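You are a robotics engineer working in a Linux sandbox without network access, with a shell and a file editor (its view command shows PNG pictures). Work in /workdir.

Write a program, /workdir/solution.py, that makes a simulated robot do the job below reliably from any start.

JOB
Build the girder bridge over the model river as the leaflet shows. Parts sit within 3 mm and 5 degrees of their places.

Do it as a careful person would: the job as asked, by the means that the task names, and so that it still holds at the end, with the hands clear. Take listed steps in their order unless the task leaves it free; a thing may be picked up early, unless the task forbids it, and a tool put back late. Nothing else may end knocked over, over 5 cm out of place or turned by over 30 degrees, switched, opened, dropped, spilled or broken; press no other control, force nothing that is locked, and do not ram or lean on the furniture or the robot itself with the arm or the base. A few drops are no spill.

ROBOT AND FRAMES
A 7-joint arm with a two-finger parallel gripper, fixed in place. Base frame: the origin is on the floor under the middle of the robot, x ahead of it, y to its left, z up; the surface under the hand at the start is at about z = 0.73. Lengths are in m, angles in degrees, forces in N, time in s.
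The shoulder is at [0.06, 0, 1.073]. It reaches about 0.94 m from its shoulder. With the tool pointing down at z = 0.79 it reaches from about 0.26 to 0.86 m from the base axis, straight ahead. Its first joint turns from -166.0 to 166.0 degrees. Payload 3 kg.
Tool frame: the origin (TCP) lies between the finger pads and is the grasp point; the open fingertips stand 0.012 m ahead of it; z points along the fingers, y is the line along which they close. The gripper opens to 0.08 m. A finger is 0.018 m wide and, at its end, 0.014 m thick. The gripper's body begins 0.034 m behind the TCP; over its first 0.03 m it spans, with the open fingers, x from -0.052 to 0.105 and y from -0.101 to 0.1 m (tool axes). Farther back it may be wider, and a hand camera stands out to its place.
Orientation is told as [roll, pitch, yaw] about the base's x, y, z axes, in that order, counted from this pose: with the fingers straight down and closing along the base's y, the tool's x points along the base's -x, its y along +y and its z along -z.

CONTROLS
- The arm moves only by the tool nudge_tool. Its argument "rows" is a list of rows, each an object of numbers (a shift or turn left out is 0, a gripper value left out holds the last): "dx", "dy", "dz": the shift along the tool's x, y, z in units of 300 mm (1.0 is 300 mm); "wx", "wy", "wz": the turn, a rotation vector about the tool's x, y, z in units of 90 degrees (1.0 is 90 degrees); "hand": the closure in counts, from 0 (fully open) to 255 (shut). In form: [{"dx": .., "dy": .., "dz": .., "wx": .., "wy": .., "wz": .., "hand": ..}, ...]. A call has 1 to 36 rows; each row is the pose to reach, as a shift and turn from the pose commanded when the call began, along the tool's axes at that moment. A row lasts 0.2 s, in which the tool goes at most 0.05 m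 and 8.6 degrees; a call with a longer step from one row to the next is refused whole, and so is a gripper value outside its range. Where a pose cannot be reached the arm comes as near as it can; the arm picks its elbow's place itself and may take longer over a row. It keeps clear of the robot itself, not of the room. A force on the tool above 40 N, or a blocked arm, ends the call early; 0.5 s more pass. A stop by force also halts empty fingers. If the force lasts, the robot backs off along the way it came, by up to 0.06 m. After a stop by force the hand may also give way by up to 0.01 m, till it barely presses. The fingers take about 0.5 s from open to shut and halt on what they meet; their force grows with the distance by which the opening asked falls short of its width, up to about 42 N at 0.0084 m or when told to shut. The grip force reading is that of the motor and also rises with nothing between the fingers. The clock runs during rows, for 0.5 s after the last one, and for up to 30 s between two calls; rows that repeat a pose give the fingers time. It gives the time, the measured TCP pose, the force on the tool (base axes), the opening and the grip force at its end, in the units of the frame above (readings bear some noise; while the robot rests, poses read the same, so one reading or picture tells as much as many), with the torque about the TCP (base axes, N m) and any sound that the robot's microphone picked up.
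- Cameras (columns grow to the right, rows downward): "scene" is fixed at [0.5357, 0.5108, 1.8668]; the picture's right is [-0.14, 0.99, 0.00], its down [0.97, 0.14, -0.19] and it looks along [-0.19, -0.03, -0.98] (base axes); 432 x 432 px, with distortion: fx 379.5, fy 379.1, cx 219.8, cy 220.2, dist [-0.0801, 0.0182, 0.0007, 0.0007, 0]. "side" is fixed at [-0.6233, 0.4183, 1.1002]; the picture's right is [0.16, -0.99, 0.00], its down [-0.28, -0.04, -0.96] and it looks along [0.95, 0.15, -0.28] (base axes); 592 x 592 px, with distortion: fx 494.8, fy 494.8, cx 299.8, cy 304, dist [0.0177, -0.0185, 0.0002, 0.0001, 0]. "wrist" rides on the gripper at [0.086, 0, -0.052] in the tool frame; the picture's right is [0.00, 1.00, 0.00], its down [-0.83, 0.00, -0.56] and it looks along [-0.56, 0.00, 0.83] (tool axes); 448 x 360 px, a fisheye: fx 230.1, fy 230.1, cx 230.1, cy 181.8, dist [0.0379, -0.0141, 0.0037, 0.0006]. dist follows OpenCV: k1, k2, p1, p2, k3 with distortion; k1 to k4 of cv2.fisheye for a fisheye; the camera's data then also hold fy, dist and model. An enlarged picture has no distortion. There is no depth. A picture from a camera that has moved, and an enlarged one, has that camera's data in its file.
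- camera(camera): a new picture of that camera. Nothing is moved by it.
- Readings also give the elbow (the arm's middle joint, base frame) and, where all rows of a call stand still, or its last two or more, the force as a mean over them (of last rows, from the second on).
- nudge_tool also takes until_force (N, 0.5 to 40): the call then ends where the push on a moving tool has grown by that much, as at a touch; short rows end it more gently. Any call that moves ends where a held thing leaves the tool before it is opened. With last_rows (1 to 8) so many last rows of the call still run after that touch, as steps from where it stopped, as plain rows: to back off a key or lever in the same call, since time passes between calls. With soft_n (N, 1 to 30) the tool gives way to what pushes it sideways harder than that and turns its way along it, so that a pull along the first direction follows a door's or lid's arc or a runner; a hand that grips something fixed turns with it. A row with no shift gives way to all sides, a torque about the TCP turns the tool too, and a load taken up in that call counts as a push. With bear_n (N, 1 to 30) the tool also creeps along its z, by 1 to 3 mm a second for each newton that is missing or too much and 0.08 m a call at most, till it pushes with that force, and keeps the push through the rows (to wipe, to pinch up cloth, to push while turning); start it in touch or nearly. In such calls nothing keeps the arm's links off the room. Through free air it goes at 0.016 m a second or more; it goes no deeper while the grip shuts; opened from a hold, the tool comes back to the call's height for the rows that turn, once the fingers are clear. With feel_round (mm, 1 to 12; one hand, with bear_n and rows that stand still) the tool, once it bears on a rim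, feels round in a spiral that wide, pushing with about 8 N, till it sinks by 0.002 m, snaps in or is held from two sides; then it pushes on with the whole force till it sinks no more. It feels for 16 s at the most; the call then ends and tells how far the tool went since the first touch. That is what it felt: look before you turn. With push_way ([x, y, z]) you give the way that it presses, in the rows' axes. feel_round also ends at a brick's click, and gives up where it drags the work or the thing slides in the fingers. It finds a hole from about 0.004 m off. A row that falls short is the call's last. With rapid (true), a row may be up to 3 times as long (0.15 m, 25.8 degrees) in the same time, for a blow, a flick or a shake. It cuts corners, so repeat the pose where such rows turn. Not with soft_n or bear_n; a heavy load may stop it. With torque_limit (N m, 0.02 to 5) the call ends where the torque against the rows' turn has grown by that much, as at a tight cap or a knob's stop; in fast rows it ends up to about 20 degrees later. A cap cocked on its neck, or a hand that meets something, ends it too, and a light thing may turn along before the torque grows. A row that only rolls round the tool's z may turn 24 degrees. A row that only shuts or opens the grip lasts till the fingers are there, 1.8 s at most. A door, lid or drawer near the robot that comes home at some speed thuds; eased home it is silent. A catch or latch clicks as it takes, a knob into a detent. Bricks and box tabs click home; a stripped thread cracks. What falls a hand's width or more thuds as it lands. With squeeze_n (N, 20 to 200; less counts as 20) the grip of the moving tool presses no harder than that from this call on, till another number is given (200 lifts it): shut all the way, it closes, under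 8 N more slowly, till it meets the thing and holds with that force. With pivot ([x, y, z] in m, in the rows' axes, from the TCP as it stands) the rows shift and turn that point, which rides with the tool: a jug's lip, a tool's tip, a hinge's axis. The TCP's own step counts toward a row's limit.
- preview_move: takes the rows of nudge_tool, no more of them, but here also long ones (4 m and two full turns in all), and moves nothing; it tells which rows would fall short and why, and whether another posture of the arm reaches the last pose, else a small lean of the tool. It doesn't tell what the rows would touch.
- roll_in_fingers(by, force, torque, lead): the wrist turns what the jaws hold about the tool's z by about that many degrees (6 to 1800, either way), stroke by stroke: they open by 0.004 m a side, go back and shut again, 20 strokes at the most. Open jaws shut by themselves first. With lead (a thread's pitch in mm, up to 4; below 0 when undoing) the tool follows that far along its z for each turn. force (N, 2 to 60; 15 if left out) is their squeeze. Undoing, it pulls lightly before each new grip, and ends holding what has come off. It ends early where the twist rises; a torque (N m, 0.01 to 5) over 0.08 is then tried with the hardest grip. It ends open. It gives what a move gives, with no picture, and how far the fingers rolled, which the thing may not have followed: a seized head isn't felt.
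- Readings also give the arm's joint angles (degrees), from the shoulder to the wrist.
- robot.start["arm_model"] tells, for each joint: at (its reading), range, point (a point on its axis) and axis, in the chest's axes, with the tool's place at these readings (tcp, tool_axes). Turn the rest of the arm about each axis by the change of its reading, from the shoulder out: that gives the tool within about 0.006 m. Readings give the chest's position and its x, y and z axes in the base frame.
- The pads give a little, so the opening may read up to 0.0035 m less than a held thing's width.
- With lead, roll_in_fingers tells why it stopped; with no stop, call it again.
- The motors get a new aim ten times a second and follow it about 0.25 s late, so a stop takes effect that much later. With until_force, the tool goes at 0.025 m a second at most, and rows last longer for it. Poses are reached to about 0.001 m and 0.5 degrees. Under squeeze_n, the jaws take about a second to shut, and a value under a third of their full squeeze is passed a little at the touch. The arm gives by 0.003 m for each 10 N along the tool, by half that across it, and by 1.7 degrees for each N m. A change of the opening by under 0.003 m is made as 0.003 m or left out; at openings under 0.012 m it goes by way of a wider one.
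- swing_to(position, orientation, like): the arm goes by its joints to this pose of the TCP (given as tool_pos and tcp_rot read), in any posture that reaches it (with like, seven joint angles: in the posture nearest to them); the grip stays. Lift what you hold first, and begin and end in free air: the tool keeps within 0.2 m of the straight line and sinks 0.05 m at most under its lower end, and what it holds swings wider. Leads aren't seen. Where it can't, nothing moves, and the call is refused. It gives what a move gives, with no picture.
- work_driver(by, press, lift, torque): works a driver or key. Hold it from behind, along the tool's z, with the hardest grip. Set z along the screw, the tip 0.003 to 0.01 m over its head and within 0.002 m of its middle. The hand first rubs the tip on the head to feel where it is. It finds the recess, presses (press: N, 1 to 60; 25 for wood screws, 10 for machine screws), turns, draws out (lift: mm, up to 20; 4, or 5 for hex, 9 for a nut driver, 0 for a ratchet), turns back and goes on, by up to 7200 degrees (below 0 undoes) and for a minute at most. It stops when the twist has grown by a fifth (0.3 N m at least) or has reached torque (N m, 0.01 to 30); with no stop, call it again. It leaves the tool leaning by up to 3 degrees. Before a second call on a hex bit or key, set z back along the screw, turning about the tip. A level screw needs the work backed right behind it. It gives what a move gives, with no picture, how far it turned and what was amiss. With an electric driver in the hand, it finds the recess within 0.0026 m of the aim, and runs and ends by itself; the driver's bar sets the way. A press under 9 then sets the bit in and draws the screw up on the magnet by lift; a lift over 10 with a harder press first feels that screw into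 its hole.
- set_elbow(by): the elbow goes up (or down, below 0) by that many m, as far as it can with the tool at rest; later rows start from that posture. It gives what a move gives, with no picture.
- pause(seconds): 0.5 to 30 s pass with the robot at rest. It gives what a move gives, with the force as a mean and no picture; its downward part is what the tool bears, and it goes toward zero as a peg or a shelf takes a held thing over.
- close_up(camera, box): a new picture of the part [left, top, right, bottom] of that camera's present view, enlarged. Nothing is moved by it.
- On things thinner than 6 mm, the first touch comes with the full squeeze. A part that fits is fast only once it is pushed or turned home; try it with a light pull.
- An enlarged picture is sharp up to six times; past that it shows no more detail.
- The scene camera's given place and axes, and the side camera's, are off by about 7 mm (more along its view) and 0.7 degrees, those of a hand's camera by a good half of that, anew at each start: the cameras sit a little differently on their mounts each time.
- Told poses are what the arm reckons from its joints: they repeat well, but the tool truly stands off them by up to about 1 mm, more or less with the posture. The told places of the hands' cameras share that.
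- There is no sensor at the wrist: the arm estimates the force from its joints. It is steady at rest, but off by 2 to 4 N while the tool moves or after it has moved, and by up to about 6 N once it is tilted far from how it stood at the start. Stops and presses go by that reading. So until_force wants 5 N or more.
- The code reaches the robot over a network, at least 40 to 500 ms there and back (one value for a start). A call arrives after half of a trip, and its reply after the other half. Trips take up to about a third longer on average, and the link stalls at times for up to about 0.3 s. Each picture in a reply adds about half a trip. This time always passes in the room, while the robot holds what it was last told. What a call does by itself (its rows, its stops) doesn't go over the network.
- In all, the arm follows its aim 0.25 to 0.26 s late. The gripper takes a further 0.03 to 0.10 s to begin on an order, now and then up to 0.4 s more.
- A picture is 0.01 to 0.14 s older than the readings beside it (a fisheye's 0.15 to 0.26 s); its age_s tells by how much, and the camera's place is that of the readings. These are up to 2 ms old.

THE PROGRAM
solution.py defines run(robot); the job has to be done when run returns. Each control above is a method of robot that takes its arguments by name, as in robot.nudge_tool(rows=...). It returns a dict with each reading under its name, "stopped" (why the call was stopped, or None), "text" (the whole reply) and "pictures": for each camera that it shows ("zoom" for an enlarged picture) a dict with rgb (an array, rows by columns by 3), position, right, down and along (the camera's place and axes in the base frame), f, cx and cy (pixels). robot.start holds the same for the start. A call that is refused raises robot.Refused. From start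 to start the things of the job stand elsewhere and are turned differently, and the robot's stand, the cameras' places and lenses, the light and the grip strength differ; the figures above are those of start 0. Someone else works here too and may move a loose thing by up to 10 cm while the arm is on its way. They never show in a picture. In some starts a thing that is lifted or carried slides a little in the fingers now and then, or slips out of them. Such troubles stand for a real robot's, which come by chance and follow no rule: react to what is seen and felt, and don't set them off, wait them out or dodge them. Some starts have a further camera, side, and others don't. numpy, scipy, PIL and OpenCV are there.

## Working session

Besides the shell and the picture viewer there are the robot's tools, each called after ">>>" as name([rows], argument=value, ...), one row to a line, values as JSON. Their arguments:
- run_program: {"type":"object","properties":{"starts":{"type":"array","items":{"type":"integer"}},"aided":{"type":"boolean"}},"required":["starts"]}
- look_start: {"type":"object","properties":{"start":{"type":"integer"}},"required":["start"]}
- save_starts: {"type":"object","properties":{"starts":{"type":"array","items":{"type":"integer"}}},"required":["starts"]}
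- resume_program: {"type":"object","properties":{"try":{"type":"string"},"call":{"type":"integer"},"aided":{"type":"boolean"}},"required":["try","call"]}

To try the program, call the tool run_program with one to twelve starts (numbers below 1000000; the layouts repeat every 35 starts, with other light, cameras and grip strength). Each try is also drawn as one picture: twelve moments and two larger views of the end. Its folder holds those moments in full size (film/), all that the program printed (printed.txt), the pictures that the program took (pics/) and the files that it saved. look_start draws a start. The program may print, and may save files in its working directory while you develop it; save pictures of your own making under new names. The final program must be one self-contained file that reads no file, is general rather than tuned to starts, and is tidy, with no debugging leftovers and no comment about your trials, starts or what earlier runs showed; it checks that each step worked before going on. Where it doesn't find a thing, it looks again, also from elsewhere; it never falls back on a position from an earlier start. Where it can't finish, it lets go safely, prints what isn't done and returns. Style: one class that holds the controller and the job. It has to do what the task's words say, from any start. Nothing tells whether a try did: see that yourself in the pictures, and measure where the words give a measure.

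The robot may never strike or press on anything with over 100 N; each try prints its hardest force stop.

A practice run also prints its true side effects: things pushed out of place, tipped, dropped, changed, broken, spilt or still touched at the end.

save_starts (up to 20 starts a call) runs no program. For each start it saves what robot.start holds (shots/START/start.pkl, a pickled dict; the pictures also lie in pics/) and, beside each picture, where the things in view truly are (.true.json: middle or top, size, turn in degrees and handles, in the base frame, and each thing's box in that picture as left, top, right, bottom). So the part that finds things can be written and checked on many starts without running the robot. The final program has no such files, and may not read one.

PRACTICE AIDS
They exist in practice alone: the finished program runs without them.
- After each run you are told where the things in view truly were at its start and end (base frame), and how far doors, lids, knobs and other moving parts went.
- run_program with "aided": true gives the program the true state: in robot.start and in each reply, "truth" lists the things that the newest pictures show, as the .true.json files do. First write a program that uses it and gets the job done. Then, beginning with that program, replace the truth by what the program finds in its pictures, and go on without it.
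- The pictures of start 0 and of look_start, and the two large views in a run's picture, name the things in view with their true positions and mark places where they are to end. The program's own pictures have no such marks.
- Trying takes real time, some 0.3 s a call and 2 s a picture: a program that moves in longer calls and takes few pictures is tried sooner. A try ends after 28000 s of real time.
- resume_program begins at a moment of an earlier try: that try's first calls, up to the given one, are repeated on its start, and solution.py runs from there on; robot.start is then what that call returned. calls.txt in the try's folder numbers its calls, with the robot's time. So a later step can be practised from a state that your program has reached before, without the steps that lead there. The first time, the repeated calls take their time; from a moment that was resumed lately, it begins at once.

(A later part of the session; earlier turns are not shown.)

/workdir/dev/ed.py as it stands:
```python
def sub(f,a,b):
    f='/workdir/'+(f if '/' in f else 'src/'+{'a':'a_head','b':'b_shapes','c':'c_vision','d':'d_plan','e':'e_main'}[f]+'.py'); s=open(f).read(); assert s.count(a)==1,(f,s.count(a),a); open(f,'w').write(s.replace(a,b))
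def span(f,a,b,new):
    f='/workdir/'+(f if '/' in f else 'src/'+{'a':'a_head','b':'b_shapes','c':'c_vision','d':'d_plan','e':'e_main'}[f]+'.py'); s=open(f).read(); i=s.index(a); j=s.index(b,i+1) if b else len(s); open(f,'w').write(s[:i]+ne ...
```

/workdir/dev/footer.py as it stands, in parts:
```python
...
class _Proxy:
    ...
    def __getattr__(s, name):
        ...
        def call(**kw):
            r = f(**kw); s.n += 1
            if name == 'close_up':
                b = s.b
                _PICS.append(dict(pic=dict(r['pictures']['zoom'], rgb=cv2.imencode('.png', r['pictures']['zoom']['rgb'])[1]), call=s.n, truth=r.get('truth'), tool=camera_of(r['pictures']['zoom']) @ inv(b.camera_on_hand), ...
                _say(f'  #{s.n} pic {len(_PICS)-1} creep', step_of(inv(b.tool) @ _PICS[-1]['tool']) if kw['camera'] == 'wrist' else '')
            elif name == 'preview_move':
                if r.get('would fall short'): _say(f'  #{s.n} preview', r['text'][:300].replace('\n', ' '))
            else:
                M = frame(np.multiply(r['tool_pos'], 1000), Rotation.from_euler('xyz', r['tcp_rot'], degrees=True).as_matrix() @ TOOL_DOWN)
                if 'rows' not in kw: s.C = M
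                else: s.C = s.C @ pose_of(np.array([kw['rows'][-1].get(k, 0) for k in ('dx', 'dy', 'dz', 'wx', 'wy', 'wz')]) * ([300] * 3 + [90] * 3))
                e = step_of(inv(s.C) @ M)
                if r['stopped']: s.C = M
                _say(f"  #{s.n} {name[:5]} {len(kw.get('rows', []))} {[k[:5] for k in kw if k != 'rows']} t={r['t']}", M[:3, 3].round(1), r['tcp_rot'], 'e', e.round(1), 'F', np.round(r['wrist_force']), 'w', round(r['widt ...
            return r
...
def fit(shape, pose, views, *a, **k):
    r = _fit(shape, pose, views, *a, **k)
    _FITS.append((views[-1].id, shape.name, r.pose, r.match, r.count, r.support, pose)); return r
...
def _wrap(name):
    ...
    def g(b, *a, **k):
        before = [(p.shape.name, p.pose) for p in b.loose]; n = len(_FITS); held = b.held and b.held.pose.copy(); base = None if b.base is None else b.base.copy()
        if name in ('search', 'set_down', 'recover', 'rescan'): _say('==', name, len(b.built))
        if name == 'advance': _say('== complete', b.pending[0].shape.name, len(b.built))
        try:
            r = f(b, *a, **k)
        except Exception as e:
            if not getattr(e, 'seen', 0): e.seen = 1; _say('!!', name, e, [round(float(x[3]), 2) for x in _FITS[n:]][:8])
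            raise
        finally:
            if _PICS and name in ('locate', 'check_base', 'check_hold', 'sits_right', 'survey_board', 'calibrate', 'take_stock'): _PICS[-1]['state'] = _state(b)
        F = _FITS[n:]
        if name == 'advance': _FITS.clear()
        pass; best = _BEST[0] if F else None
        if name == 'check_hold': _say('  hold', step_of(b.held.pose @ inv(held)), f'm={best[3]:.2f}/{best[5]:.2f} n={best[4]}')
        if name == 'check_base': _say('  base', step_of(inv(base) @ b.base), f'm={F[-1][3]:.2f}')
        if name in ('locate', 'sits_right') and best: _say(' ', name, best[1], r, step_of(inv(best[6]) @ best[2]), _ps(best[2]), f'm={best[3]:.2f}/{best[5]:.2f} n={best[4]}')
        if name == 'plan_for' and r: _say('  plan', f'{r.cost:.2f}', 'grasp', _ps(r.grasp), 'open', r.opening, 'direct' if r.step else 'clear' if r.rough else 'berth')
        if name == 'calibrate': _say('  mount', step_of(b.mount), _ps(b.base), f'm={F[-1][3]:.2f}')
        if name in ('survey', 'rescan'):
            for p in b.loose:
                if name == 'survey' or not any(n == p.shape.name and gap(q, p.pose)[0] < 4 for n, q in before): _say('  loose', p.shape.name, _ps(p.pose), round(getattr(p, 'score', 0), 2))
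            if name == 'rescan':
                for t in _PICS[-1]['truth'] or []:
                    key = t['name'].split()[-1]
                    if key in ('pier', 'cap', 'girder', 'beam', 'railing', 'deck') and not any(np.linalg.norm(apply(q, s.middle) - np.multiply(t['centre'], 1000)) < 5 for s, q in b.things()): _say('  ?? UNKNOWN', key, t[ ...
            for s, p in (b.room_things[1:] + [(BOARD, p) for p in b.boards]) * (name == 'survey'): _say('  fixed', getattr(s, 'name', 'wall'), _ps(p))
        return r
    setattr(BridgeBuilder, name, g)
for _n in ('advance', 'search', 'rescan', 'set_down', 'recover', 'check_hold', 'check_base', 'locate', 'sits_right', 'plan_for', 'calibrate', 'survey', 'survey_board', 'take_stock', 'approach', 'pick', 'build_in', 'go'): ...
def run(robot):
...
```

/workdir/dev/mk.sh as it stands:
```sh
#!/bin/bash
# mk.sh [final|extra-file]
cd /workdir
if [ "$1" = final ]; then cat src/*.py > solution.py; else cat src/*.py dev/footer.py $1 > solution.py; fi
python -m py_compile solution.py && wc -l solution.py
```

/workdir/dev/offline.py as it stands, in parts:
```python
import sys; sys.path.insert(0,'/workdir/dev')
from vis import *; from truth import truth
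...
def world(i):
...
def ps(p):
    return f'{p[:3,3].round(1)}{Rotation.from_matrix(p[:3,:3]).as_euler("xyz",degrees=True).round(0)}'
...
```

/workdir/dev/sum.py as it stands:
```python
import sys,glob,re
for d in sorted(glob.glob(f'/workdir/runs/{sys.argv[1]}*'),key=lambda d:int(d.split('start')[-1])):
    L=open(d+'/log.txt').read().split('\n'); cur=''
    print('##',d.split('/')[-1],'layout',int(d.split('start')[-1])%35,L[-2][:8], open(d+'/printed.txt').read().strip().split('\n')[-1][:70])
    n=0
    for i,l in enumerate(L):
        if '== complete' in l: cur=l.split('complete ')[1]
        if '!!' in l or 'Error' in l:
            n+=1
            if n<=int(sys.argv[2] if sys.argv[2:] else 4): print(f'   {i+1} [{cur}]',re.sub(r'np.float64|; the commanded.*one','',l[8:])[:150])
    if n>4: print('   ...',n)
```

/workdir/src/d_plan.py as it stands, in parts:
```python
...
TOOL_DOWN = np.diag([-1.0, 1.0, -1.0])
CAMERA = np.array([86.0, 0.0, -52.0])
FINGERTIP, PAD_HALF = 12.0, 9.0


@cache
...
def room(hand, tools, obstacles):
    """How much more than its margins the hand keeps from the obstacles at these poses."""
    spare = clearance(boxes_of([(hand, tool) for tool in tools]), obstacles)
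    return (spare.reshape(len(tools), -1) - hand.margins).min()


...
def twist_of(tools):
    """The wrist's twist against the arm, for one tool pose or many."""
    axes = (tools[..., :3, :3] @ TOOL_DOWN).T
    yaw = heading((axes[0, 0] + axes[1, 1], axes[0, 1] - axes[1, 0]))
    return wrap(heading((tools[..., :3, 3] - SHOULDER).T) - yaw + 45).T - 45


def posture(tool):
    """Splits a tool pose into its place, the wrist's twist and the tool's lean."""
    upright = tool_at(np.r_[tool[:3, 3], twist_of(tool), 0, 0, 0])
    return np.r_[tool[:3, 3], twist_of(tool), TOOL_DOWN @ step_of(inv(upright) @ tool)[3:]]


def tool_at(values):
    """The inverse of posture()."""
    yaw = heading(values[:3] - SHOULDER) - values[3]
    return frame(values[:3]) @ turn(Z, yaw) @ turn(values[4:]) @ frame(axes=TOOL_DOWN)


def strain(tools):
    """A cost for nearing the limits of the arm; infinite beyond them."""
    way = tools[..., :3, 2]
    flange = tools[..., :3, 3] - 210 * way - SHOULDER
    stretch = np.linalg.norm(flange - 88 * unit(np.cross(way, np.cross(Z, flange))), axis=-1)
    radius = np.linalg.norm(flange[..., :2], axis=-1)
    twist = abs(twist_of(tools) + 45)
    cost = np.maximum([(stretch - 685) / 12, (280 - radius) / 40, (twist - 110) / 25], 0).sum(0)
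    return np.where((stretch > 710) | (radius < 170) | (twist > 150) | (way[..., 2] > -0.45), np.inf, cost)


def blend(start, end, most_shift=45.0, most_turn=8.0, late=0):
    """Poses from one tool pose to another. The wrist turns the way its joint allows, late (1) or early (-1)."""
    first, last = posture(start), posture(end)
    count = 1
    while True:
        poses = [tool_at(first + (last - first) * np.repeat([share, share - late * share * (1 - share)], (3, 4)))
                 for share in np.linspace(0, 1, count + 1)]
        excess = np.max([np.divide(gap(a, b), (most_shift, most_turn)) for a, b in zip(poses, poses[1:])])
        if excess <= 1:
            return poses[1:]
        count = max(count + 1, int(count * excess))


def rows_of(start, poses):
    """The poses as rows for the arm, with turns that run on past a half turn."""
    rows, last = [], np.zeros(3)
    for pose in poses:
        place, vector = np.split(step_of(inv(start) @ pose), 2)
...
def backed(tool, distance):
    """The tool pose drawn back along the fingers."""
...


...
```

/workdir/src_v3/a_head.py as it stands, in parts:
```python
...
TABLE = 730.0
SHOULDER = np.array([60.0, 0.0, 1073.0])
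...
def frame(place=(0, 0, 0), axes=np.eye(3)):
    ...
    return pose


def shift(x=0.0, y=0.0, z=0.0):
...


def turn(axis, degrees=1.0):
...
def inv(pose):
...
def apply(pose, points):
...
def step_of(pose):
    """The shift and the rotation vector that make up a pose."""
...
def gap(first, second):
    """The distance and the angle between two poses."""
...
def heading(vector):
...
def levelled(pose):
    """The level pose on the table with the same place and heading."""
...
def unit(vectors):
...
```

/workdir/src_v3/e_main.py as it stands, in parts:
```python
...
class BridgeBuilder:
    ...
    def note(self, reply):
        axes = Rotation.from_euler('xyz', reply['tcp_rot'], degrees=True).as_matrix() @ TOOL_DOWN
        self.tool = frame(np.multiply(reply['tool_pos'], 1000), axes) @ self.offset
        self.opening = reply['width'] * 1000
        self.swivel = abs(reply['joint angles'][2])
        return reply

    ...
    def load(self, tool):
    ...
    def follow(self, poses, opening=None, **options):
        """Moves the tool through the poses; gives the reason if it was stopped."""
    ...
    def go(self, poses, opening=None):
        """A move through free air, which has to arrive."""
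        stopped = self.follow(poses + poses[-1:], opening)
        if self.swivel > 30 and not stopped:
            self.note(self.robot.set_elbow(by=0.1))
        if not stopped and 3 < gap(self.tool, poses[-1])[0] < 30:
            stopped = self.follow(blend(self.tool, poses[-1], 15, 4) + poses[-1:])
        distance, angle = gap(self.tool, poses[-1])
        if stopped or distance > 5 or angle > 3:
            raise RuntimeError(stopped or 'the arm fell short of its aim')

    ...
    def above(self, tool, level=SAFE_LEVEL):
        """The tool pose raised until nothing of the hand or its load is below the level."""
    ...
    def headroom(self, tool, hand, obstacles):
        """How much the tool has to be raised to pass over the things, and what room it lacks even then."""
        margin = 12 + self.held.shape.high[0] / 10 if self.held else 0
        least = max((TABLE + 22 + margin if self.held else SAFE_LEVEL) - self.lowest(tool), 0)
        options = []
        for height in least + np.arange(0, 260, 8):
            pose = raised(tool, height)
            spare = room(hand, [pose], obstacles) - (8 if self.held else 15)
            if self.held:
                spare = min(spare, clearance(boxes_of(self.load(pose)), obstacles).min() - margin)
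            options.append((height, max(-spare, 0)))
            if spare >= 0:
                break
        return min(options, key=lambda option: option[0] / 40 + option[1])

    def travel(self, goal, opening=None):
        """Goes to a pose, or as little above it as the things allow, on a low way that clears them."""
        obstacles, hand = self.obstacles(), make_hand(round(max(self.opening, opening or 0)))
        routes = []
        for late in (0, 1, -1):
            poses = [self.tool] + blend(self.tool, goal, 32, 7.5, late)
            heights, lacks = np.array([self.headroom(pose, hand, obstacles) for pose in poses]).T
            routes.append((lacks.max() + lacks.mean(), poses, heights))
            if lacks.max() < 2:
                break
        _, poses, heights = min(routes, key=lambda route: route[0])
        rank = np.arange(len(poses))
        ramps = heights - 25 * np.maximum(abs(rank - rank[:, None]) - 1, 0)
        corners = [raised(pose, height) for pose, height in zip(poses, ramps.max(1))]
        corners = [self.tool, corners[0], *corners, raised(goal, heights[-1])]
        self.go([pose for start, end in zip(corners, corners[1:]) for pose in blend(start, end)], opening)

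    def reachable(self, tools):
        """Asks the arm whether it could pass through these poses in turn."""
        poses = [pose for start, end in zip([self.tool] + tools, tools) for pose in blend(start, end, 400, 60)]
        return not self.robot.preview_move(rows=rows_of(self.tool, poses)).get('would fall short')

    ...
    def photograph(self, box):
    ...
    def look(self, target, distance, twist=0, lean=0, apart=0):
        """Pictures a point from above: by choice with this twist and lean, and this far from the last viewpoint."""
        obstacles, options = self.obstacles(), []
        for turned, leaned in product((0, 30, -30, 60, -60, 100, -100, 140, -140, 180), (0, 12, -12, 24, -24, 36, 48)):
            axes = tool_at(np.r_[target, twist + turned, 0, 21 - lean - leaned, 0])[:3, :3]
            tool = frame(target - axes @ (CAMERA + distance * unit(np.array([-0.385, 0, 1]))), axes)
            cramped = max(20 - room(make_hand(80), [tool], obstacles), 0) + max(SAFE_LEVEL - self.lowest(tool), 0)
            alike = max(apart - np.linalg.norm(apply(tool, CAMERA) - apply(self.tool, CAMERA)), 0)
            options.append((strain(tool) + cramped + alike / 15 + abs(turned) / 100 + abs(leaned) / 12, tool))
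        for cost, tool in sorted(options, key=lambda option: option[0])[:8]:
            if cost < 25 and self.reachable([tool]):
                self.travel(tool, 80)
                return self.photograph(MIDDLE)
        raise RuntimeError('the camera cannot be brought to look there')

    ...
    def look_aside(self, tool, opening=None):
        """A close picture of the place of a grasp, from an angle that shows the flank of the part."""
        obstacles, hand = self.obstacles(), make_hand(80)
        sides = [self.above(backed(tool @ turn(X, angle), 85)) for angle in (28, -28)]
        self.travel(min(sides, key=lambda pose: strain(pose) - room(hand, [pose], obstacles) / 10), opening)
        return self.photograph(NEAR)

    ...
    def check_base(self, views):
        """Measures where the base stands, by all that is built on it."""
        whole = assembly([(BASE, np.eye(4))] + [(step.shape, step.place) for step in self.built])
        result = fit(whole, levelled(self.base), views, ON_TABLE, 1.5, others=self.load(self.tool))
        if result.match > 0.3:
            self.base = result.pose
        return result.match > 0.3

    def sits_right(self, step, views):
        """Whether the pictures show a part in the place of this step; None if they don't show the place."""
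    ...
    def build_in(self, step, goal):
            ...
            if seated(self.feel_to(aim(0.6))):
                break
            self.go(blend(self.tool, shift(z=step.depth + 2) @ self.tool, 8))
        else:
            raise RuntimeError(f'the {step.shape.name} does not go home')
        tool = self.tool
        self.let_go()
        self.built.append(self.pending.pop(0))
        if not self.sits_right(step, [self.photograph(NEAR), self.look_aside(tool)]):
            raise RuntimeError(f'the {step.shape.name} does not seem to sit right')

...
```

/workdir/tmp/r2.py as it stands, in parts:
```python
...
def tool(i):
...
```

```bash
cd /workdir && cat > tmp/e1.py <<'E'
import sys; sys.path.insert(0,'/workdir/dev')
from ed import *
span('d','def posture(tool):','def blend(','''def posture(tool):
    """Splits a tool pose into its place, the wrist's twist and the tool's lean, as seen from the shoulder."""
    bearing, twist = heading(tool[:3, 3] - SHOULDER), twist_of(tool)
    lean = turn(Z, -bearing) @ tool @ frame(axes=TOOL_DOWN) @ turn(Z, twist)
    return np.r_[tool[:3, 3], twist, step_of(lean)[3:]]


def tool_at(values):
    """The inverse of posture()."""
    toward = frame(values[:3]) @ turn(Z, heading(values[:3] - SHOULDER))
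    return toward @ turn(values[4:]) @ turn(Z, -values[3]) @ frame(axes=TOOL_DOWN)


def strain(tools):
    """A cost for nearing the limits of the arm, or for bending the wrist so far back that it may flip over."""
    way = tools[..., :3, 2]
    flange = tools[..., :3, 3] - 207 * way - SHOULDER
    side = unit(np.cross(Z, flange))
    wrist = flange - 88 * unit(np.cross(way, side))
    stretch, radius = np.linalg.norm(wrist, axis=-1), np.linalg.norm(flange[..., :2], axis=-1)
    corner = np.arccos(np.minimum((stretch ** 2 + FOREARM ** 2 - UPPER_ARM ** 2) / (2 * stretch * FOREARM), 1))
    slope = np.arctan2(way[..., 2], (way * np.cross(side, Z)).sum(-1))
    sideways = np.arcsin(abs((way * side).sum(-1)))
    bend = np.degrees(np.arcsin(wrist[..., 2] / stretch) - corner - slope - 0.4 * sideways) - 12
    twist = abs(twist_of(tools) + 45)
    cost = np.maximum([(stretch - 685) / 12, (280 - radius) / 40, (twist - 110) / 25, -bend / 5], 0).sum(0)
    beyond = (stretch > 710) | (radius < 170) | (twist > 150) | (bend < -25) | (way[..., 2] > -0.45)
    return np.where(beyond, np.inf, cost)


def tool_by_joints(model, joints):
    """The tool's pose at these joint angles."""
    pose = shift(z=SHOULDER[2])
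    for point, axis, angle in zip(model['point'], model['axis'], np.subtract(joints, model['at'])):
        pivot = frame(np.multiply(point, 1000))
        pose = pose @ pivot @ turn(axis, angle) @ inv(pivot)
    return pose @ frame(np.multiply(model['tcp'], 1000), Rotation.from_matrix(model['tool_axes']).as_matrix().T)


''')
sub('d',"FINGERTIP, PAD_HALF = 12.0, 9.0\n","FINGERTIP, PAD_HALF = 12.0, 9.0\nUPPER_ARM, FOREARM = 326.6, 392.8\n")
sub('e',"self.swivel = abs(reply['joint angles'][2])","self.joints = np.array(reply['joint angles'])")
sub('e',"if self.swivel > 30 and not stopped:","if abs(self.joints[2]) > 30 and abs(self.joints[4]) < 100 and not stopped and self.tool[2, 2] < -0.95:")
sub('e',"axes = tool_at(np.r_[target, twist + turned, 0, 21 - lean - leaned, 0])[:3, :3]","axes = (tool_at(np.r_[target, twist + turned, 0, 0, 0]) @ turn(Y, 21 - lean - leaned))[:3, :3]")
sub('e','''        sides = [self.above(backed(tool @ turn(X, angle), 85)) for angle in (28, -28)]
        self.travel(min(sides, key=lambda pose: strain(pose) - room(hand, [pose], obstacles) / 10), opening)
''','''        options = []
        for roll, pitch in product((28, -28), (0, 12, -12, 24, -24)):
            pose = self.above(backed(tool @ turn(Y, pitch) @ turn(X, roll), 85))
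            options.append((strain(pose) + abs(pitch) / 20 - room(hand, [pose], obstacles) / 10, pose))
        self.travel(min(options, key=lambda option: option[0])[1], opening)
''')
sub('e','''        result = fit(whole, levelled(self.base), views, ON_TABLE, 1.5, others=self.load(self.tool))
''','''        starts = [(0, 0, 0, 1.5), (0, 0, 0, 4), (2.5, 0, 0, 2), (-2.5, 0, 0, 2), (0, 2.5, 0, 2), (0, -2.5, 0, 2),
                  (0, 0, 1, 2), (0, 0, -1, 2)]
        result = max((fit(whole, levelled(self.base) @ shift(x, y) @ turn(Z, angle), views, ON_TABLE, spread,
                          others=self.load(self.tool)) for x, y, angle, spread in starts), key=lambda one: one.match)
''')
sub('e','''        if not self.sits_right(step, [self.photograph(NEAR), self.look_aside(tool)]):
''','''        views = [self.photograph(NEAR), self.look_aside(tool)]
        if not (self.check_base(views) and self.sits_right(step, views)):
''')
sub('e','''    def reachable(self, tools):''','''    def untangle(self):
        """Turns a wrist that has flipped over back again, high up over the base."""
        model, ahead = self.robot.start['arm_model'], heading(self.base[:3, 3] - SHOULDER)
        for _ in range(4):
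            if abs(self.joints[4]) < 100:
                return
            self.follow(blend(self.tool, self.above(self.tool, TABLE + 170), 20))
            while abs(self.joints[4]) > 40:
                pass

    def reachable(self, tools):''')
E
python tmp/e1.py && dev/mk.sh && python - <<'E'
import sys; sys.path.insert(0,'/workdir/dev')
from offline import *
m=pickle.load(open('/workdir/shots/0/start.pkl','rb'))['arm_model']
for q in ([0,-15,0,130,0,50,-45],[0,-35,0,140,0,50,-45],[0,-35,0,140,130,50,-160],[0,-35,0,140,90,50,-120],[0,-30,0,150,130,40,-160],[0,-30,0,150,90,40,-160],[0,-30,0,150,0,40,-45],[0,-15,0,130,130,50,-160]):
    t=tool_by_joints(m,q); print(q,t[:3,3].round(),t[:3,2].round(2),strain(t))
t=tool_at(np.r_[500,100,800,70,10,20,0]); print(posture(t), gap(tool_at(posture(t)),t))
E
cat runs/020*/printed.txt | cut -c1-170
```

```text
1491 solution.py
[0, -15, 0, 130, 0, 50, -45] [ 579.   -0. 1135.] [ 0.26  0.   -0.97] 0.0
[0, -35, 0, 140, 0, 50, -45] [ 506.   -0. 1209.] [ 0.42  0.   -0.91] 0.0
[0, -35, 0, 140, 130, 50, -160] [ 549.   78. 1371.] [0.75 0.59 0.31] inf
[0, -35, 0, 140, 90, 50, -120] [ 532.  102. 1308.] [ 0.62  0.77 -0.17] inf
[0, -30, 0, 150, 130, 40, -160] [ 555.   50. 1196.] [ 0.87  0.49 -0.03] inf
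[0, -30, 0, 150, 90, 40, -160] [ 534.   66. 1160.] [ 0.66  0.64 -0.38] inf
[0, -30, 0, 150, 0, 40, -45] [ 501.   -0. 1103.] [ 0.34  0.   -0.94] 0.0
[0, -15, 0, 130, 130, 50, -160] [ 650.   78. 1287.] [0.79 0.59 0.17] inf
[500. 100. 800.  70.  10.  20.   0.] (np.float64(1.191086668529821e-13), np.float64(7.672711026485473e-15))
start 181.8 [0.543, 0.0723, 0.7722] [-1.4, -9.8, 52.2] [-15.8, 43.1, 29.8, 108.6, 149.1, -27.7, -199.7] row 1
(np.float64(0.41081762876601363), np.float64(0.1541796520435452))
step0 185.0 [0.6433, 0.0696, 0.8757] [-23.8, -29.3, 60.0] [-8.5, 25.8, 21.3, 115.8, 136.0, -4.4, -182.9] None
step0 188.0 [0.691, 0.1053, 1.0336] [-48.3, -47.5, 83.3] [-4.0, 9.1, 14.9, 121.1, 131.5, 17.5, -176.7] None
step0 191.0 [0.6615, 0.1561, 1.2064] [-82.9, -57.9, 126.3] [-4.8, -8.1, 13.5, 127.5, 123.5, 41.9, -163.8] None
step0 192.7 [0.6241, 0.1742, 1.2727] [-96.7, -57.7, 146.5] [-8.2, -15.7, 14.9, 130.3, 120.0, 53.5, -157.2] None
step1 195.7 [0.5853, 0.2062, 1.2129] [-38.0, -62.0, 107.0] [-8.1, -16.0, 17.1, 130.3, 85.4, 54.1, -123.8] None
step1 198.7 [0.5587, 0.1958, 1.1616] [-5.0, -41.2, 78.3] [-11.6, -16.5, 22.6, 129.7, 53.3, 54.7, -93.3] None
step1 201.8 [0.5513, 0.1638, 1.1365] [-6.0, -16.3, 66.6] [-18.3, -18.0, 31.8, 129.4, 23.6, 53.3, -64.5] None
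step1 203.2 [0.5566, 0.1533, 1.1346] [-10.4, -10.4, 63.4] [-21.3, -18.4, 35.5, 129.4, 14.6, 51.8, -55.9] None
SWING  204.3 [0.5381, 0.1478, 1.0492] [0.2, 0.1, 62.0] [-13.1, -7.5, 29.5, 129.5, 4.5, 57.4, -48.2] None
SWING  206.9 [0.5379, 0.1476, 1.0499] [0.0, 0.0, 102.1] [50.0, -7.9, -32.0, 129.6, -5.0, 57.2, -81.2] None
```

```bash
cd /workdir && cat > tmp/e2.py <<'E'
import sys; sys.path.insert(0,'/workdir/dev')
from ed import *
sub('e',"if abs(self.joints[2]) > 30 and abs(self.joints[4]) < 100 and not stopped and self.tool[2, 2] < -0.95:","if abs(self.joints[2]) > 30 and not stopped and not strain(self.tool):")
span('e','    def untangle(self):','    def reachable(','')
sub('e','''    def travel(self, goal, opening=None):
        """Goes to a pose, or as little above it as the things allow, on a low way that clears them."""
''','''    def untangle(self):
        """Turns a wrist that has flipped over back again, high above the table."""
        self.follow(blend(self.tool, self.above(self.tool, TABLE + 170), 20))
        for share in (0.8, 0):
            roll, twist = share * self.joints[4], share * (self.joints[6] + 45) - 45
            goal = np.array([heading(self.base[:3, 3] - SHOULDER), -30, 0, 150, roll, 45, twist])
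            steps = np.linspace(self.joints, goal, int(abs(goal - self.joints).sum() / 6) + 2)
            self.follow([tool_by_joints(self.robot.start['arm_model'], joints) for joints in steps])

    def travel(self, goal, opening=None):
        """Goes to a pose, or as little above it as the things allow, on a low way that clears them."""
        if abs(self.joints[4]) > 115:
            self.untangle()
''')
sub('dev/footer.py',"'q3', round(r['joint angles'][2]),","'q', np.round(r['joint angles'][1:]),")
sub('dev/footer.py',"if name in ('search', 'set_down', 'recover', 'rescan'):","if name in ('search', 'set_down', 'recover', 'rescan', 'untangle'):")
sub('dev/footer.py',"for _n in ('advance', 'search',","for _n in ('untangle', 'advance', 'search',")
sub('dev/footer.py',"f'm={F[-1][3]:.2f}')\n        if name in ('locate'","f'm={max(x[3] for x in F):.2f}')\n        if name in ('locate'")
E
python tmp/e2.py && dev/mk.sh && (time python dev/offline.py 0 21 27 34 > tmp/o1.txt 2>&1 & time python dev/offline.py 3 31 19 26 > tmp/o2.txt 2>&1; wait; cat tmp/o1.txt tmp/o2.txt)
```

```text
1492 solution.py
0 pi:0.3 piS:11.0/p45 pi:4.0/p55 ca:0.2 ca:0.2 gi:0.3 gi:3.5/p30 cr:0.4 cr:0.2 cr:0.3 cr:0.1 tr:1.4 ra:1.6 ra:2.0/p10 5s
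21 pi:0.5 piS:10.9/p45 pi:4.2/p35 ca:1.1 ca:0.1 gi:0.2 gi:3.4/p30 cr:0.2 cr:0.1 cr:0.1 cr:0.2 tr:1.3 ra:1.3 ra:1.9/p10 5s
27 pi:0.2 piS:12.9/p10 piS:9.9/p60 pi:2.2/p45 ca:0.2 ca:0.4 gi:0.2 gi:1.8/p20 cr:0.4 cr:0.2 cr:0.2 cr:0.1 tr:1.3 ra:1.5 ra:1.5 10s
34 pi:0.4 piS:17.3/p40 pi:3.1/p30 ca:0.2 ca:0.3 gi:1.8/p20 gi:1.5/p20 cr:0.2 cr:3.6 cr:0.1 cr:0.1 tr:2.6 ra:1.3 ra:1.6 3s
3 pi:0.3 FAIL:pier ca:0.8 ca:0.2 gi:1.2/p10 gi:0.3 cr:0.1 cr:0.0 cr:0.3 crS:14.4 crS:9.0/p55 cr:2.5/p40 tr:1.3 ra:1.3 ra:1.5 20s
31 pi:0.2 pi:0.1 ca:0.3 ca:0.1 gi:0.2 gi:1.2/p20 cr:0.2 cr:0.3 cr:0.4 crS:13.5/p55 cr:3.1/p30 tr:1.3 ra:1.3 ra:1.3 4s
19 pi:0.2 pi:0.1 ca:0.1 ca:0.0 gi:0.2 gi:0.1 cr:0.1 cr:0.1 cr:0.1 cr:0.2 tr:6.0/p10 ra:1.5 ra:1.3 3s
26 pi:0.1 pi:0.0 ca:3.8 ca:1.0 gi:0.3 gi:1.9/p20 cr:0.4 cr:0.2 cr:0.2 cr:0.2 tr:1.3 ra:1.5 ra:1.5 2s
real	0m22.975s
user	0m22.428s
sys	0m0.109s

real	0m29.676s
user	0m51.596s
sys	0m0.265s
```

```bash
cd /workdir && cat > tmp/p3.py <<'E'
import sys; sys.path.insert(0,'/workdir/dev')
from offline import *
b=world(3)
print('base',ps(b.base)); [print('board',ps(p)) for p in b.boards]; print('wall',ps(b.room_things[-1][1]))
for p in b.loose: print(p.shape.name,ps(p.pose),round(p.tilt), 'r',np.linalg.norm((p.pose[:3,3]-SHOULDER)[:2]).round(), 'wall', apply(inv(b.room_things[-1][1]),p.pose[:3,3]).round())
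E
python tmp/p3.py; grep -n "plan\|fixed\|loose pier" runs/017*143/log.txt | head -12 | cut -c1-200; ls shots/3 shots/3/pics
```

```text
base [427. 447. 730.][   0.    0. -103.]
board [178.4 680.6 730. ][  0.   0. -44.]
board [646. 215. 730.][  0.   0. -45.]
wall [836.9  24.1 730. ][   0.    0. -135.]
pier [142.  646.  737.5][  0.   0. -50.] 0 r 651.0 wall [  52. -931.    8.]
cap [119.  512.  736.5][  0.   0. -19.] 11 r 515.0 wall [ 163. -853.    6.]
girder [259. 764. 738.][  0.   0. -44.] 0 r 789.0 wall [-115. -932.    8.]
cross beam [276. 621. 738.][  0.   0. -52.] 0 r 657.0 wall [ -25. -819.    8.]
cross beam [206. 565. 738.][ 0.  0. 96.] 0 r 584.0 wall [  64. -829.    8.]
railing [230. 734. 739.][  0.   0. -44.] 0 r 753.0 wall [ -73. -931.    9.]
pier [785.   79.  729.5][   0.    0. -127.] 0 r 729.0 wall [ -2. -76.  -0.]
cap [553.   86.  737.5][ 0.  0. 52.] 10 r 500.0 wall [ 157. -245.    8.]
girder [728. 297. 738.][  0.   0. -45.] 0 r 731.0 wall [-116. -270.    8.]
cross beam [599. 179. 738.][  0.   0. 125.] 0 r 568.0 wall [  59. -278.    8.]
cross beam [483.1 232.9 736. ][  90.    0. -135.] 90 r 483.0 wall [ 102. -398.    6.]
railing [699. 267. 739.][  0.   0. -45.] 0 r 693.0 wall [ -74. -269.    9.]
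track [653.  221.  738.2][  0.   0. -45.] 0 r 633.0 wall [  -9. -269.    8.]
27:[  140]   loose pier [143 645.2 739.9][0.2 -0.1 129.4] 0.67
30:[  140]   loose pier [787.4 76.9 731.4][1.3 0.8 -127] 0.55
34:[  140]   fixed leaflet [706.2 533.3 736.4][60.1 1.1 -36.9]
35:[  140]   fixed wall [851 9.3 730.2][0 0.1 -135.2]
36:[  140]   fixed board [179.1 680.8 730][0.1 0 -44.6]
37:[  140]   fixed board [647.4 214.5 730.1][0.1 0 -45.2]
39:[  183]   plan 0.19 grasp [0 0 38][180 0 180] open 46.0 direct
69:[  324]   plan 5.90 grasp [-28 0 40.2][-170 -20 0] open 46.0 direct
109:[  485]   plan 0.14 grasp [0 0 13.5][180 0 0] open 52.0 direct
144:[  607]   plan 1.15 grasp [14 0 13.5][180 0 0] open 52.0 direct
shots/3:
pics
start.pkl

shots/3/pics:
000_scene.json
000_scene.png
000_scene.true.json
000_side.json
000_side.png
000_side.true.json
000_wrist.json
000_wrist.png
000_wrist.true.json
```

>>> run_program(starts=[140,143,126,136,174,167], aided=true)

```text
start 140: the program ran to its end; ended at 936 s after 526 calls; force stops 0; side effects: none; picture: runs/021_start140/film.png
truly, at the start (base frame, m): river base middle [0.358, 0.445, 0.742], turned 37.0 degrees; stone pier middle [0.019, 0.767, 0.765], turned -54.0 degrees; pier cap middle [0.136, 0.681, 0.746], turned -162.0 degrees; plate girder middle [0.126, 0.832, 0.757], turned -40.0 degrees; cross beam middle [-0.055, 0.657, 0.748], turned -64.0 degrees; cross beam middle [0.06, 0.56, 0.748], turned -31.0 degrees; bridge railing middle [0.099, 0.8, 0.758], turned -40.0 degrees; stone pier middle [0.594, 0.088, 0.746], turned 146.0 degrees; pier cap middle [0.487, 0.171, 0.746], turned -44.0 degrees; plate girder middle [0.615, 0.345, 0.757], turned -44.0 degrees; cross beam middle [0.442, 0.215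, 0.748], turned -44.0 degrees; cross beam middle [0.365, 0.215, 0.748], turned -60.0 degrees; bridge railing middle [0.586, 0.315, 0.758], turned -44.0 degrees; track deck middle [0.54, 0.268, 0.747], turned -44.0 degrees; bridge parts board middle [0.052, 0.743, 0.743], turned -40.0 degrees
truly, at the end (base frame, m): river base middle [0.358, 0.445, 0.742], turned 37.0 degrees; stone pier middle [0.29, 0.394, 0.773], turned -143.0 degrees; pier cap middle [0.426, 0.496, 0.8], turned -143.0 degrees; plate girder middle [0.34, 0.468, 0.815], turned 37.0 degrees; cross beam middle [0.384, 0.464, 0.831], turned -142.0 degrees; cross beam middle [0.333, 0.425, 0.831], turned -142.0 degrees; bridge railing middle [0.331, 0.481, 0.85], turned -143.0 degrees; stone pier middle [0.427, 0.496, 0.773], turned 37.0 degrees; pier cap middle [0.29, 0.393, 0.8], turned 38.0 degrees; plate girder middle [0.376, 0.421, 0.815], turned -143.0 degrees; cross beam middle [0.435, 0.502, 0.831], turned 37.0 degrees; cross beam middle [0.281, 0.387, 0.831], turned 37.0 degrees; bridge railing middle [0.386, 0.409, 0.85], turned -143.0 degrees; track deck middle [0.358, 0.445, 0.838], turned -143.0 degrees; bridge leaflet middle [0.643, 0.626, 0.863], turned -33.0 degrees; bridge deck board middle [0.534, 0.262, 0.743], turned -44.0 degrees
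Trouble: the railing is not where it was.
Trouble: the railing does not seem to sit right.
Trouble: the railing is not where it was.
The bridge is built.

start 143: the program ran to its end; ended at 989 s after 548 calls; force stops 1, the hardest at 40 N; side effects: none; picture: runs/021_start143/film.png
truly, at the start (base frame, m): river base middle [0.427, 0.447, 0.742], turned -103.0 degrees; stone pier middle [0.142, 0.646, 0.765], turned -140.0 degrees; pier cap middle [0.119, 0.512, 0.745], turned -109.0 degrees; plate girder middle [0.259, 0.764, 0.757], turned -44.0 degrees; cross beam middle [0.276, 0.621, 0.748], turned -142.0 degrees; cross beam middle [0.206, 0.565, 0.748], turned 6.0 degrees; bridge railing middle [0.23, 0.734, 0.758], turned -44.0 degrees; stone pier middle [0.785, 0.079, 0.757], turned 143.0 degrees; pier cap middle [0.553, 0.086, 0.746], turned -38.0 degrees; plate girder middle [0.728, 0.297, 0.757], turned -45.0 degrees; cross beam middle [0.599, 0.179, 0.748], turned 35.0 degrees; cross beam middle [0.476, 0.24, 0.736], turned 135.0 degrees; bridge railing middle [0.699, 0.267, 0.758], turned -45.0 degrees; track deck middle [0.653, 0.221, 0.747], turned -45.0 degrees; bridge parts board middle [0.178, 0.681, 0.743], turned -44.0 degrees
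truly, at the end (base frame, m): river base middle [0.427, 0.447, 0.742], turned -103.0 degrees; stone pier middle [0.446, 0.53, 0.773], turned -103.0 degrees; pier cap middle [0.445, 0.53, 0.8], turned -103.0 degrees; plate girder middle [0.398, 0.454, 0.815], turned -103.0 degrees; cross beam middle [0.448, 0.541, 0.831], turned -103.0 degrees; cross beam middle [0.434, 0.478, 0.831], turned -103.0 degrees; bridge railing middle [0.383, 0.458, 0.85], turned -103.0 degrees; stone pier middle [0.408, 0.364, 0.773], turned 77.0 degrees; pier cap middle [0.408, 0.364, 0.8], turned 77.0 degrees; plate girder middle [0.456, 0.44, 0.815], turned -103.0 degrees; cross beam middle [0.405, 0.354, 0.831], turned 77.0 degrees; cross beam middle [0.42, 0.415, 0.831], turned 77.0 degrees; bridge railing middle [0.471, 0.438, 0.85], turned -103.0 degrees; track deck middle [0.427, 0.448, 0.838], turned 77.0 degrees; bridge leaflet middle [0.771, 0.609, 0.863], turned -37.0 degrees; bridge deck board middle [0.646, 0.215, 0.743], turned -45.0 degrees
Trouble: the pier cannot be made out in the fingers.
Trouble: the cap has slipped from the fingers.
Trouble: the girder has slipped from the fingers.
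Trouble: the cross beam is not where it was.
Trouble: the cross beam has slipped from the fingers.
Trouble: the fingers met something beside the cross beam.
Trouble: the cross beam cannot be made out in the fingers.
The bridge is built.

start 126: the program ran to its end; ended at 750 s after 416 calls; force stops 0; side effects: none; picture: runs/021_start126/film.png
truly, at the start (base frame, m): river base middle [0.427, 0.55, 0.742], turned -45.0 degrees; stone pier middle [-0.027, 0.76, 0.763], turned 86.0 degrees; pier cap middle [0.107, 0.771, 0.746], turned 60.0 degrees; plate girder middle [0.227, 0.817, 0.757], turned -44.0 degrees; cross beam middle [0.18, 0.611, 0.748], turned -11.0 degrees; cross beam middle [0.037, 0.651, 0.748], turned 119.0 degrees; bridge railing middle [0.198, 0.787, 0.758], turned -44.0 degrees; stone pier middle [0.641, 0.097, 0.746], turned 150.0 degrees; pier cap middle [0.517, 0.166, 0.746], turned -102.0 degrees; plate girder middle [0.664, 0.379, 0.757], turned -42.0 degrees; cross beam middle [0.494, 0.244, 0.748], turned -42.0 degrees; cross beam middle [0.456, 0.279, 0.748], turned -42.0 degrees; bridge railing middle [0.635, 0.348, 0.758], turned -42.0 degrees; track deck middle [0.592, 0.3, 0.747], turned -42.0 degrees; bridge deck board middle [0.585, 0.294, 0.743], turned -42.0 degrees
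truly, at the end (base frame, m): river base middle [0.427, 0.55, 0.742], turned -45.0 degrees; stone pier middle [0.367, 0.61, 0.773], turned -46.0 degrees; pier cap middle [0.367, 0.61, 0.8], turned -45.0 degrees; plate girder middle [0.448, 0.571, 0.815], turned -45.0 degrees; cross beam middle [0.358, 0.618, 0.831], turned -45.0 degrees; cross beam middle [0.449, 0.527, 0.831], turned 135.0 degrees; bridge railing middle [0.459, 0.581, 0.85], turned -45.0 degrees; stone pier middle [0.487, 0.489, 0.773], turned -45.0 degrees; pier cap middle [0.487, 0.489, 0.8], turned -45.0 degrees; plate girder middle [0.405, 0.529, 0.815], turned -45.0 degrees; cross beam middle [0.404, 0.572, 0.831], turned -45.0 degrees; cross beam middle [0.495, 0.482, 0.831], turned -45.0 degrees; bridge railing middle [0.394, 0.519, 0.85], turned -45.0 degrees; track deck middle [0.427, 0.549, 0.838], turned -45.0 degrees; bridge leaflet middle [0.632, 0.689, 0.863], turned -42.0 degrees; bridge deck board middle [0.586, 0.294, 0.743], turned -42.0 degrees
Trouble: the pier has slipped from the fingers.
Trouble: the pier does not go home.
The bridge is built.

start 136: the program ran to its end; ended at 599 s after 388 calls; force stops 0; side effects: none; picture: runs/021_start136/film.png
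truly, at the start (base frame, m): river base middle [0.466, 0.444, 0.742], turned -43.0 degrees; stone pier middle [0.145, 0.569, 0.765], turned 18.0 degrees; pier cap middle [0.281, 0.574, 0.746], turned 83.0 degrees; plate girder middle [0.3, 0.753, 0.757], turned -41.0 degrees; cross beam middle [0.208, 0.489, 0.748], turned -27.0 degrees; cross beam middle [0.14, 0.786, 0.736], turned 132.0 degrees; bridge railing middle [0.273, 0.721, 0.758], turned -41.0 degrees; stone pier middle [0.653, 0.036, 0.765], turned 57.0 degrees; pier cap middle [0.593, 0.11, 0.746], turned -47.0 degrees; plate girder middle [0.73, 0.277, 0.757], turned -47.0 degrees; cross beam middle [0.493, 0.147, 0.748], turned 39.0 degrees; cross beam middle [0.513, 0.222, 0.748], turned -162.0 degrees; bridge railing middle [0.7, 0.249, 0.758], turned -47.0 degrees; track deck middle [0.652, 0.204, 0.747], turned -47.0 degrees; bridge deck board middle [0.645, 0.198, 0.743], turned -47.0 degrees
truly, at the end (base frame, m): river base middle [0.466, 0.444, 0.742], turned -43.0 degrees; stone pier middle [0.405, 0.502, 0.773], turned -43.0 degrees; pier cap middle [0.404, 0.502, 0.8], turned -43.0 degrees; plate girder middle [0.446, 0.421, 0.815], turned -43.0 degrees; cross beam middle [0.396, 0.509, 0.831], turned -43.0 degrees; cross beam middle [0.443, 0.465, 0.831], turned -43.0 degrees; bridge railing middle [0.435, 0.411, 0.85], turned -43.0 degrees; stone pier middle [0.528, 0.386, 0.773], turned 137.0 degrees; pier cap middle [0.528, 0.386, 0.8], turned -43.0 degrees; plate girder middle [0.487, 0.466, 0.815], turned -43.0 degrees; cross beam middle [0.489, 0.421, 0.831], turned 137.0 degrees; cross beam middle [0.536, 0.378, 0.831], turned 137.0 degrees; bridge railing middle [0.496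, 0.476, 0.85], turned -43.0 degrees; track deck middle [0.466, 0.442, 0.838], turned -43.0 degrees; bridge leaflet middle [0.697, 0.643, 0.863], turned -40.0 degrees; bridge deck board middle [0.645, 0.198, 0.743], turned -47.0 degrees
Trouble: the fingers did not close on the cross beam.
Trouble: the arm fell short of its aim.
The bridge is built.

start 174: the program ran to its end; ended at 596 s after 341 calls; force stops 0; side effects: none; picture: runs/021_start174/film.png
truly, at the start (base frame, m): river base middle [0.506, 0.525, 0.742], turned -40.0 degrees; stone pier middle [0.068, 0.753, 0.746], turned -46.0 degrees; pier cap middle [0.15, 0.617, 0.746], turned -60.0 degrees; plate girder middle [0.316, 0.76, 0.757], turned -47.0 degrees; cross beam middle [0.198, 0.746, 0.748], turned -165.0 degrees; cross beam middle [0.252, 0.54, 0.748], turned 26.0 degrees; bridge railing middle [0.286, 0.731, 0.758], turned -47.0 degrees; stone pier middle [0.647, 0.137, 0.765], turned 15.0 degrees; pier cap middle [0.512, 0.224, 0.746], turned -150.0 degrees; plate girder middle [0.777, 0.339, 0.757], turned -45.0 degrees; cross beam middle [0.603, 0.211, 0.748], turned -45.0 degrees; cross beam middle [0.549, 0.305, 0.74], turned -48.0 degrees; bridge railing middle [0.748, 0.31, 0.758], turned -45.0 degrees; track deck middle [0.788, 0.183, 0.743], turned 128.0 degrees; bridge parts board middle [0.232, 0.68, 0.743], turned -47.0 degrees
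truly, at the end (base frame, m): river base middle [0.505, 0.524, 0.742], turned -40.0 degrees; stone pier middle [0.57, 0.47, 0.773], turned 140.0 degrees; pier cap middle [0.44, 0.579, 0.8], turned -40.0 degrees; plate girder middle [0.485, 0.502, 0.815], turned -40.0 degrees; cross beam middle [0.479, 0.545, 0.831], turned 140.0 degrees; cross beam middle [0.43, 0.587, 0.831], turned -40.0 degrees; bridge railing middle [0.474, 0.491, 0.85], turned -40.0 degrees; stone pier middle [0.44, 0.579, 0.773], turned -40.0 degrees; pier cap middle [0.57, 0.47, 0.8], turned 140.0 degrees; plate girder middle [0.523, 0.548, 0.815], turned -40.0 degrees; cross beam middle [0.528, 0.504, 0.831], turned -40.0 degrees; cross beam middle [0.578, 0.463, 0.831], turned -41.0 degrees; bridge railing middle [0.533, 0.559, 0.85], turned -40.0 degrees; track deck middle [0.504, 0.525, 0.838], turned 140.0 degrees; bridge parts board middle [0.232, 0.68, 0.743], turned -47.0 degrees; bridge leaflet middle [0.752, 0.703, 0.863], turned -32.0 degrees
The bridge is built.

start 167: the program ran to its end; ended at 759 s after 373 calls; force stops 0; side effects: none; picture: runs/021_start167/film.png
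truly, at the start (base frame, m): river base middle [0.28, 0.485, 0.742], turned 43.0 degrees; stone pier middle [0.064, 0.545, 0.765], turned -22.0 degrees; pier cap middle [-0.015, 0.644, 0.746], turned -36.0 degrees; plate girder middle [0.134, 0.8, 0.757], turned -36.0 degrees; cross beam middle [0.144, 0.645, 0.748], turned -65.0 degrees; cross beam middle [0.018, 0.759, 0.748], turned -80.0 degrees; bridge railing middle [0.11, 0.766, 0.758], turned -36.0 degrees; stone pier middle [0.537, 0.057, 0.746], turned -73.0 degrees; pier cap middle [0.435, 0.172, 0.746], turned -33.0 degrees; plate girder middle [0.595, 0.339, 0.757], turned -48.0 degrees; cross beam middle [0.413, 0.221, 0.748], turned -48.0 degrees; cross beam middle [0.378, 0.26, 0.748], turned -48.0 degrees; bridge railing middle [0.564, 0.311, 0.758], turned -48.0 degrees; track deck middle [0.515, 0.267, 0.747], turned -48.0 degrees
truly, at the end (base frame, m): river base middle [0.28, 0.485, 0.742], turned 43.0 degrees; stone pier middle [0.217, 0.427, 0.773], turned 43.0 degrees; pier cap middle [0.218, 0.427, 0.8], turned -137.0 degrees; plate girder middle [0.26, 0.507, 0.815], turned 43.0 degrees; cross beam middle [0.351, 0.551, 0.831], turned -137.0 degrees; cross beam middle [0.304, 0.508, 0.831], turned -137.0 degrees; bridge railing middle [0.25, 0.519, 0.85], turned -137.0 degrees; stone pier middle [0.343, 0.542, 0.773], turned 42.0 degrees; pier cap middle [0.343, 0.542, 0.8], turned 43.0 degrees; plate girder middle [0.301, 0.463, 0.815], turned -137.0 degrees; cross beam middle [0.256, 0.464, 0.831], turned 43.0 degrees; cross beam middle [0.21, 0.421, 0.831], turned 43.0 degrees; bridge railing middle [0.311, 0.453, 0.85], turned -137.0 degrees; track deck middle [0.28, 0.487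, 0.838], turned 43.0 degrees; bridge leaflet middle [0.568, 0.674, 0.863], turned -42.0 degrees; bridge parts board middle [0.067, 0.707, 0.743], turned -36.0 degrees
Trouble: the fingers did not close on the pier.
Trouble: the arm fell short of its aim.
The bridge is built.
```

```bash
cd /workdir && python dev/sum.py 021 8; cat dev/tr.py; cat dev/L.sh; grep -c untangle runs/021*/log.txt
```

```text
## 021_start126 layout 21 [ 2398]  The bridge is built.
   53 [pier 0] !! go the pier has slipped from the fingers []
   186 [pier 1] !! build_in the pier does not go home [0.77, 0.47, 0.77, 0.43, 0.61, 0.69, 0.68, 0.25]
## 021_start136 layout 31 [ 1951]  The bridge is built.
   352 [cross beam 9] !! pick the fingers did not close on the cross beam []
   381 [cross beam 9] !! go the arm fell short of its aim []
## 021_start140 layout 0 [ 3360]  The bridge is built.
   551 [railing 11] !! approach the railing is not where it was [0.26, 0.24, 0.25, 0.25, 0.26, 0.23, 0.24, 0.26]
   606 [railing 11] !! build_in the railing does not seem to sit right [0.57, 0.43, 0.45, 0.37, 0.44, 0.4, 0.57, 0.39]
   691 [railing 12] !! approach the railing is not where it was [0.12, 0.09, 0.12, 0.12, 0.1, 0.11, 0.11, 0.14]
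## 021_start143 layout 3 [ 2909]  The bridge is built.
   59 [pier 0] !! build_in the pier cannot be made out in the fingers [0.33, 0.24, 0.25, 0.23, 0.24, 0.26, 0.25, 0.22]
   178 [cap 2] !! go the cap has slipped from the fingers []
   295 [girder 5] !! go the girder has slipped from the fingers []
   448 [cross beam 9] !! approach the cross beam is not where it was [0.03, 0.03, 0.02, 0.03, 0.03, 0.02, 0.03, 0.03]
   518 [cross beam 9] !! go the cross beam has slipped from the fingers []
   537 [cross beam 9] !! pick the fingers met something beside the cross beam []
   582 [cross beam 9] !! build_in the cross beam cannot be made out in the fingers [0.12, 0.12, 0.1, 0.12, 0.12, 0.14, 0.14, 0.16]
   ... 7
## 021_start167 layout 27 [ 2320]  The bridge is built.
   86 [pier 1] !! pick the fingers did not close on the pier []
   132 [pier 1] !! go the arm fell short of its aim []
## 021_start174 layout 34 [ 1926]  The bridge is built.
# tr.py run name [from] : truth of a thing over the pictures, relative to the base
import sys; sys.path.insert(0,'/workdir/dev')
import pickle,numpy as np
P,_=pickle.load(open(f'/workdir/runs/{sys.argv[1]}/log.pkl','rb')); last={}
for i,p in enumerate(P):
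    for t in p['truth'] or []:
        if t['name']=='river base': B=t
    if i<int((sys.argv[3:] or [0])[0]): continue
    for t in p['truth'] or []:
        if sys.argv[2] in t['name']:
            a=np.radians(B['yaw']); d=(np.array(t['centre'])-B['centre'])*1000
            s=f"[{d[0]*np.cos(a)+d[1]*np.sin(a):.1f} {-d[0]*np.sin(a)+d[1]*np.cos(a):.1f} {t['centre'][2]*1000:.1f}] yaw {(t['yaw']-B['yaw']+90)%180-90:.1f} tilt {t['tilt']}"
            if s not in last: print(i,p['where'],s); last[s]=1
#!/bin/bash
# L.sh run from,to : compact log
sed -n "$2p" runs/$1/log.txt | sed 's/ creep.*//; s/ e \[[^]]*\]//; s/ q3 [-0-9]*//; s/the force on the tool c.*/touch/' | cut -c9-170 | awk '/ pic /{printf "<%s>",$3; next} {print}'
runs/021_start126/log.txt:0
runs/021_start136/log.txt:0
runs/021_start140/log.txt:0
runs/021_start143/log.txt:0
runs/021_start167/log.txt:0
runs/021_start174/log.txt:1
```

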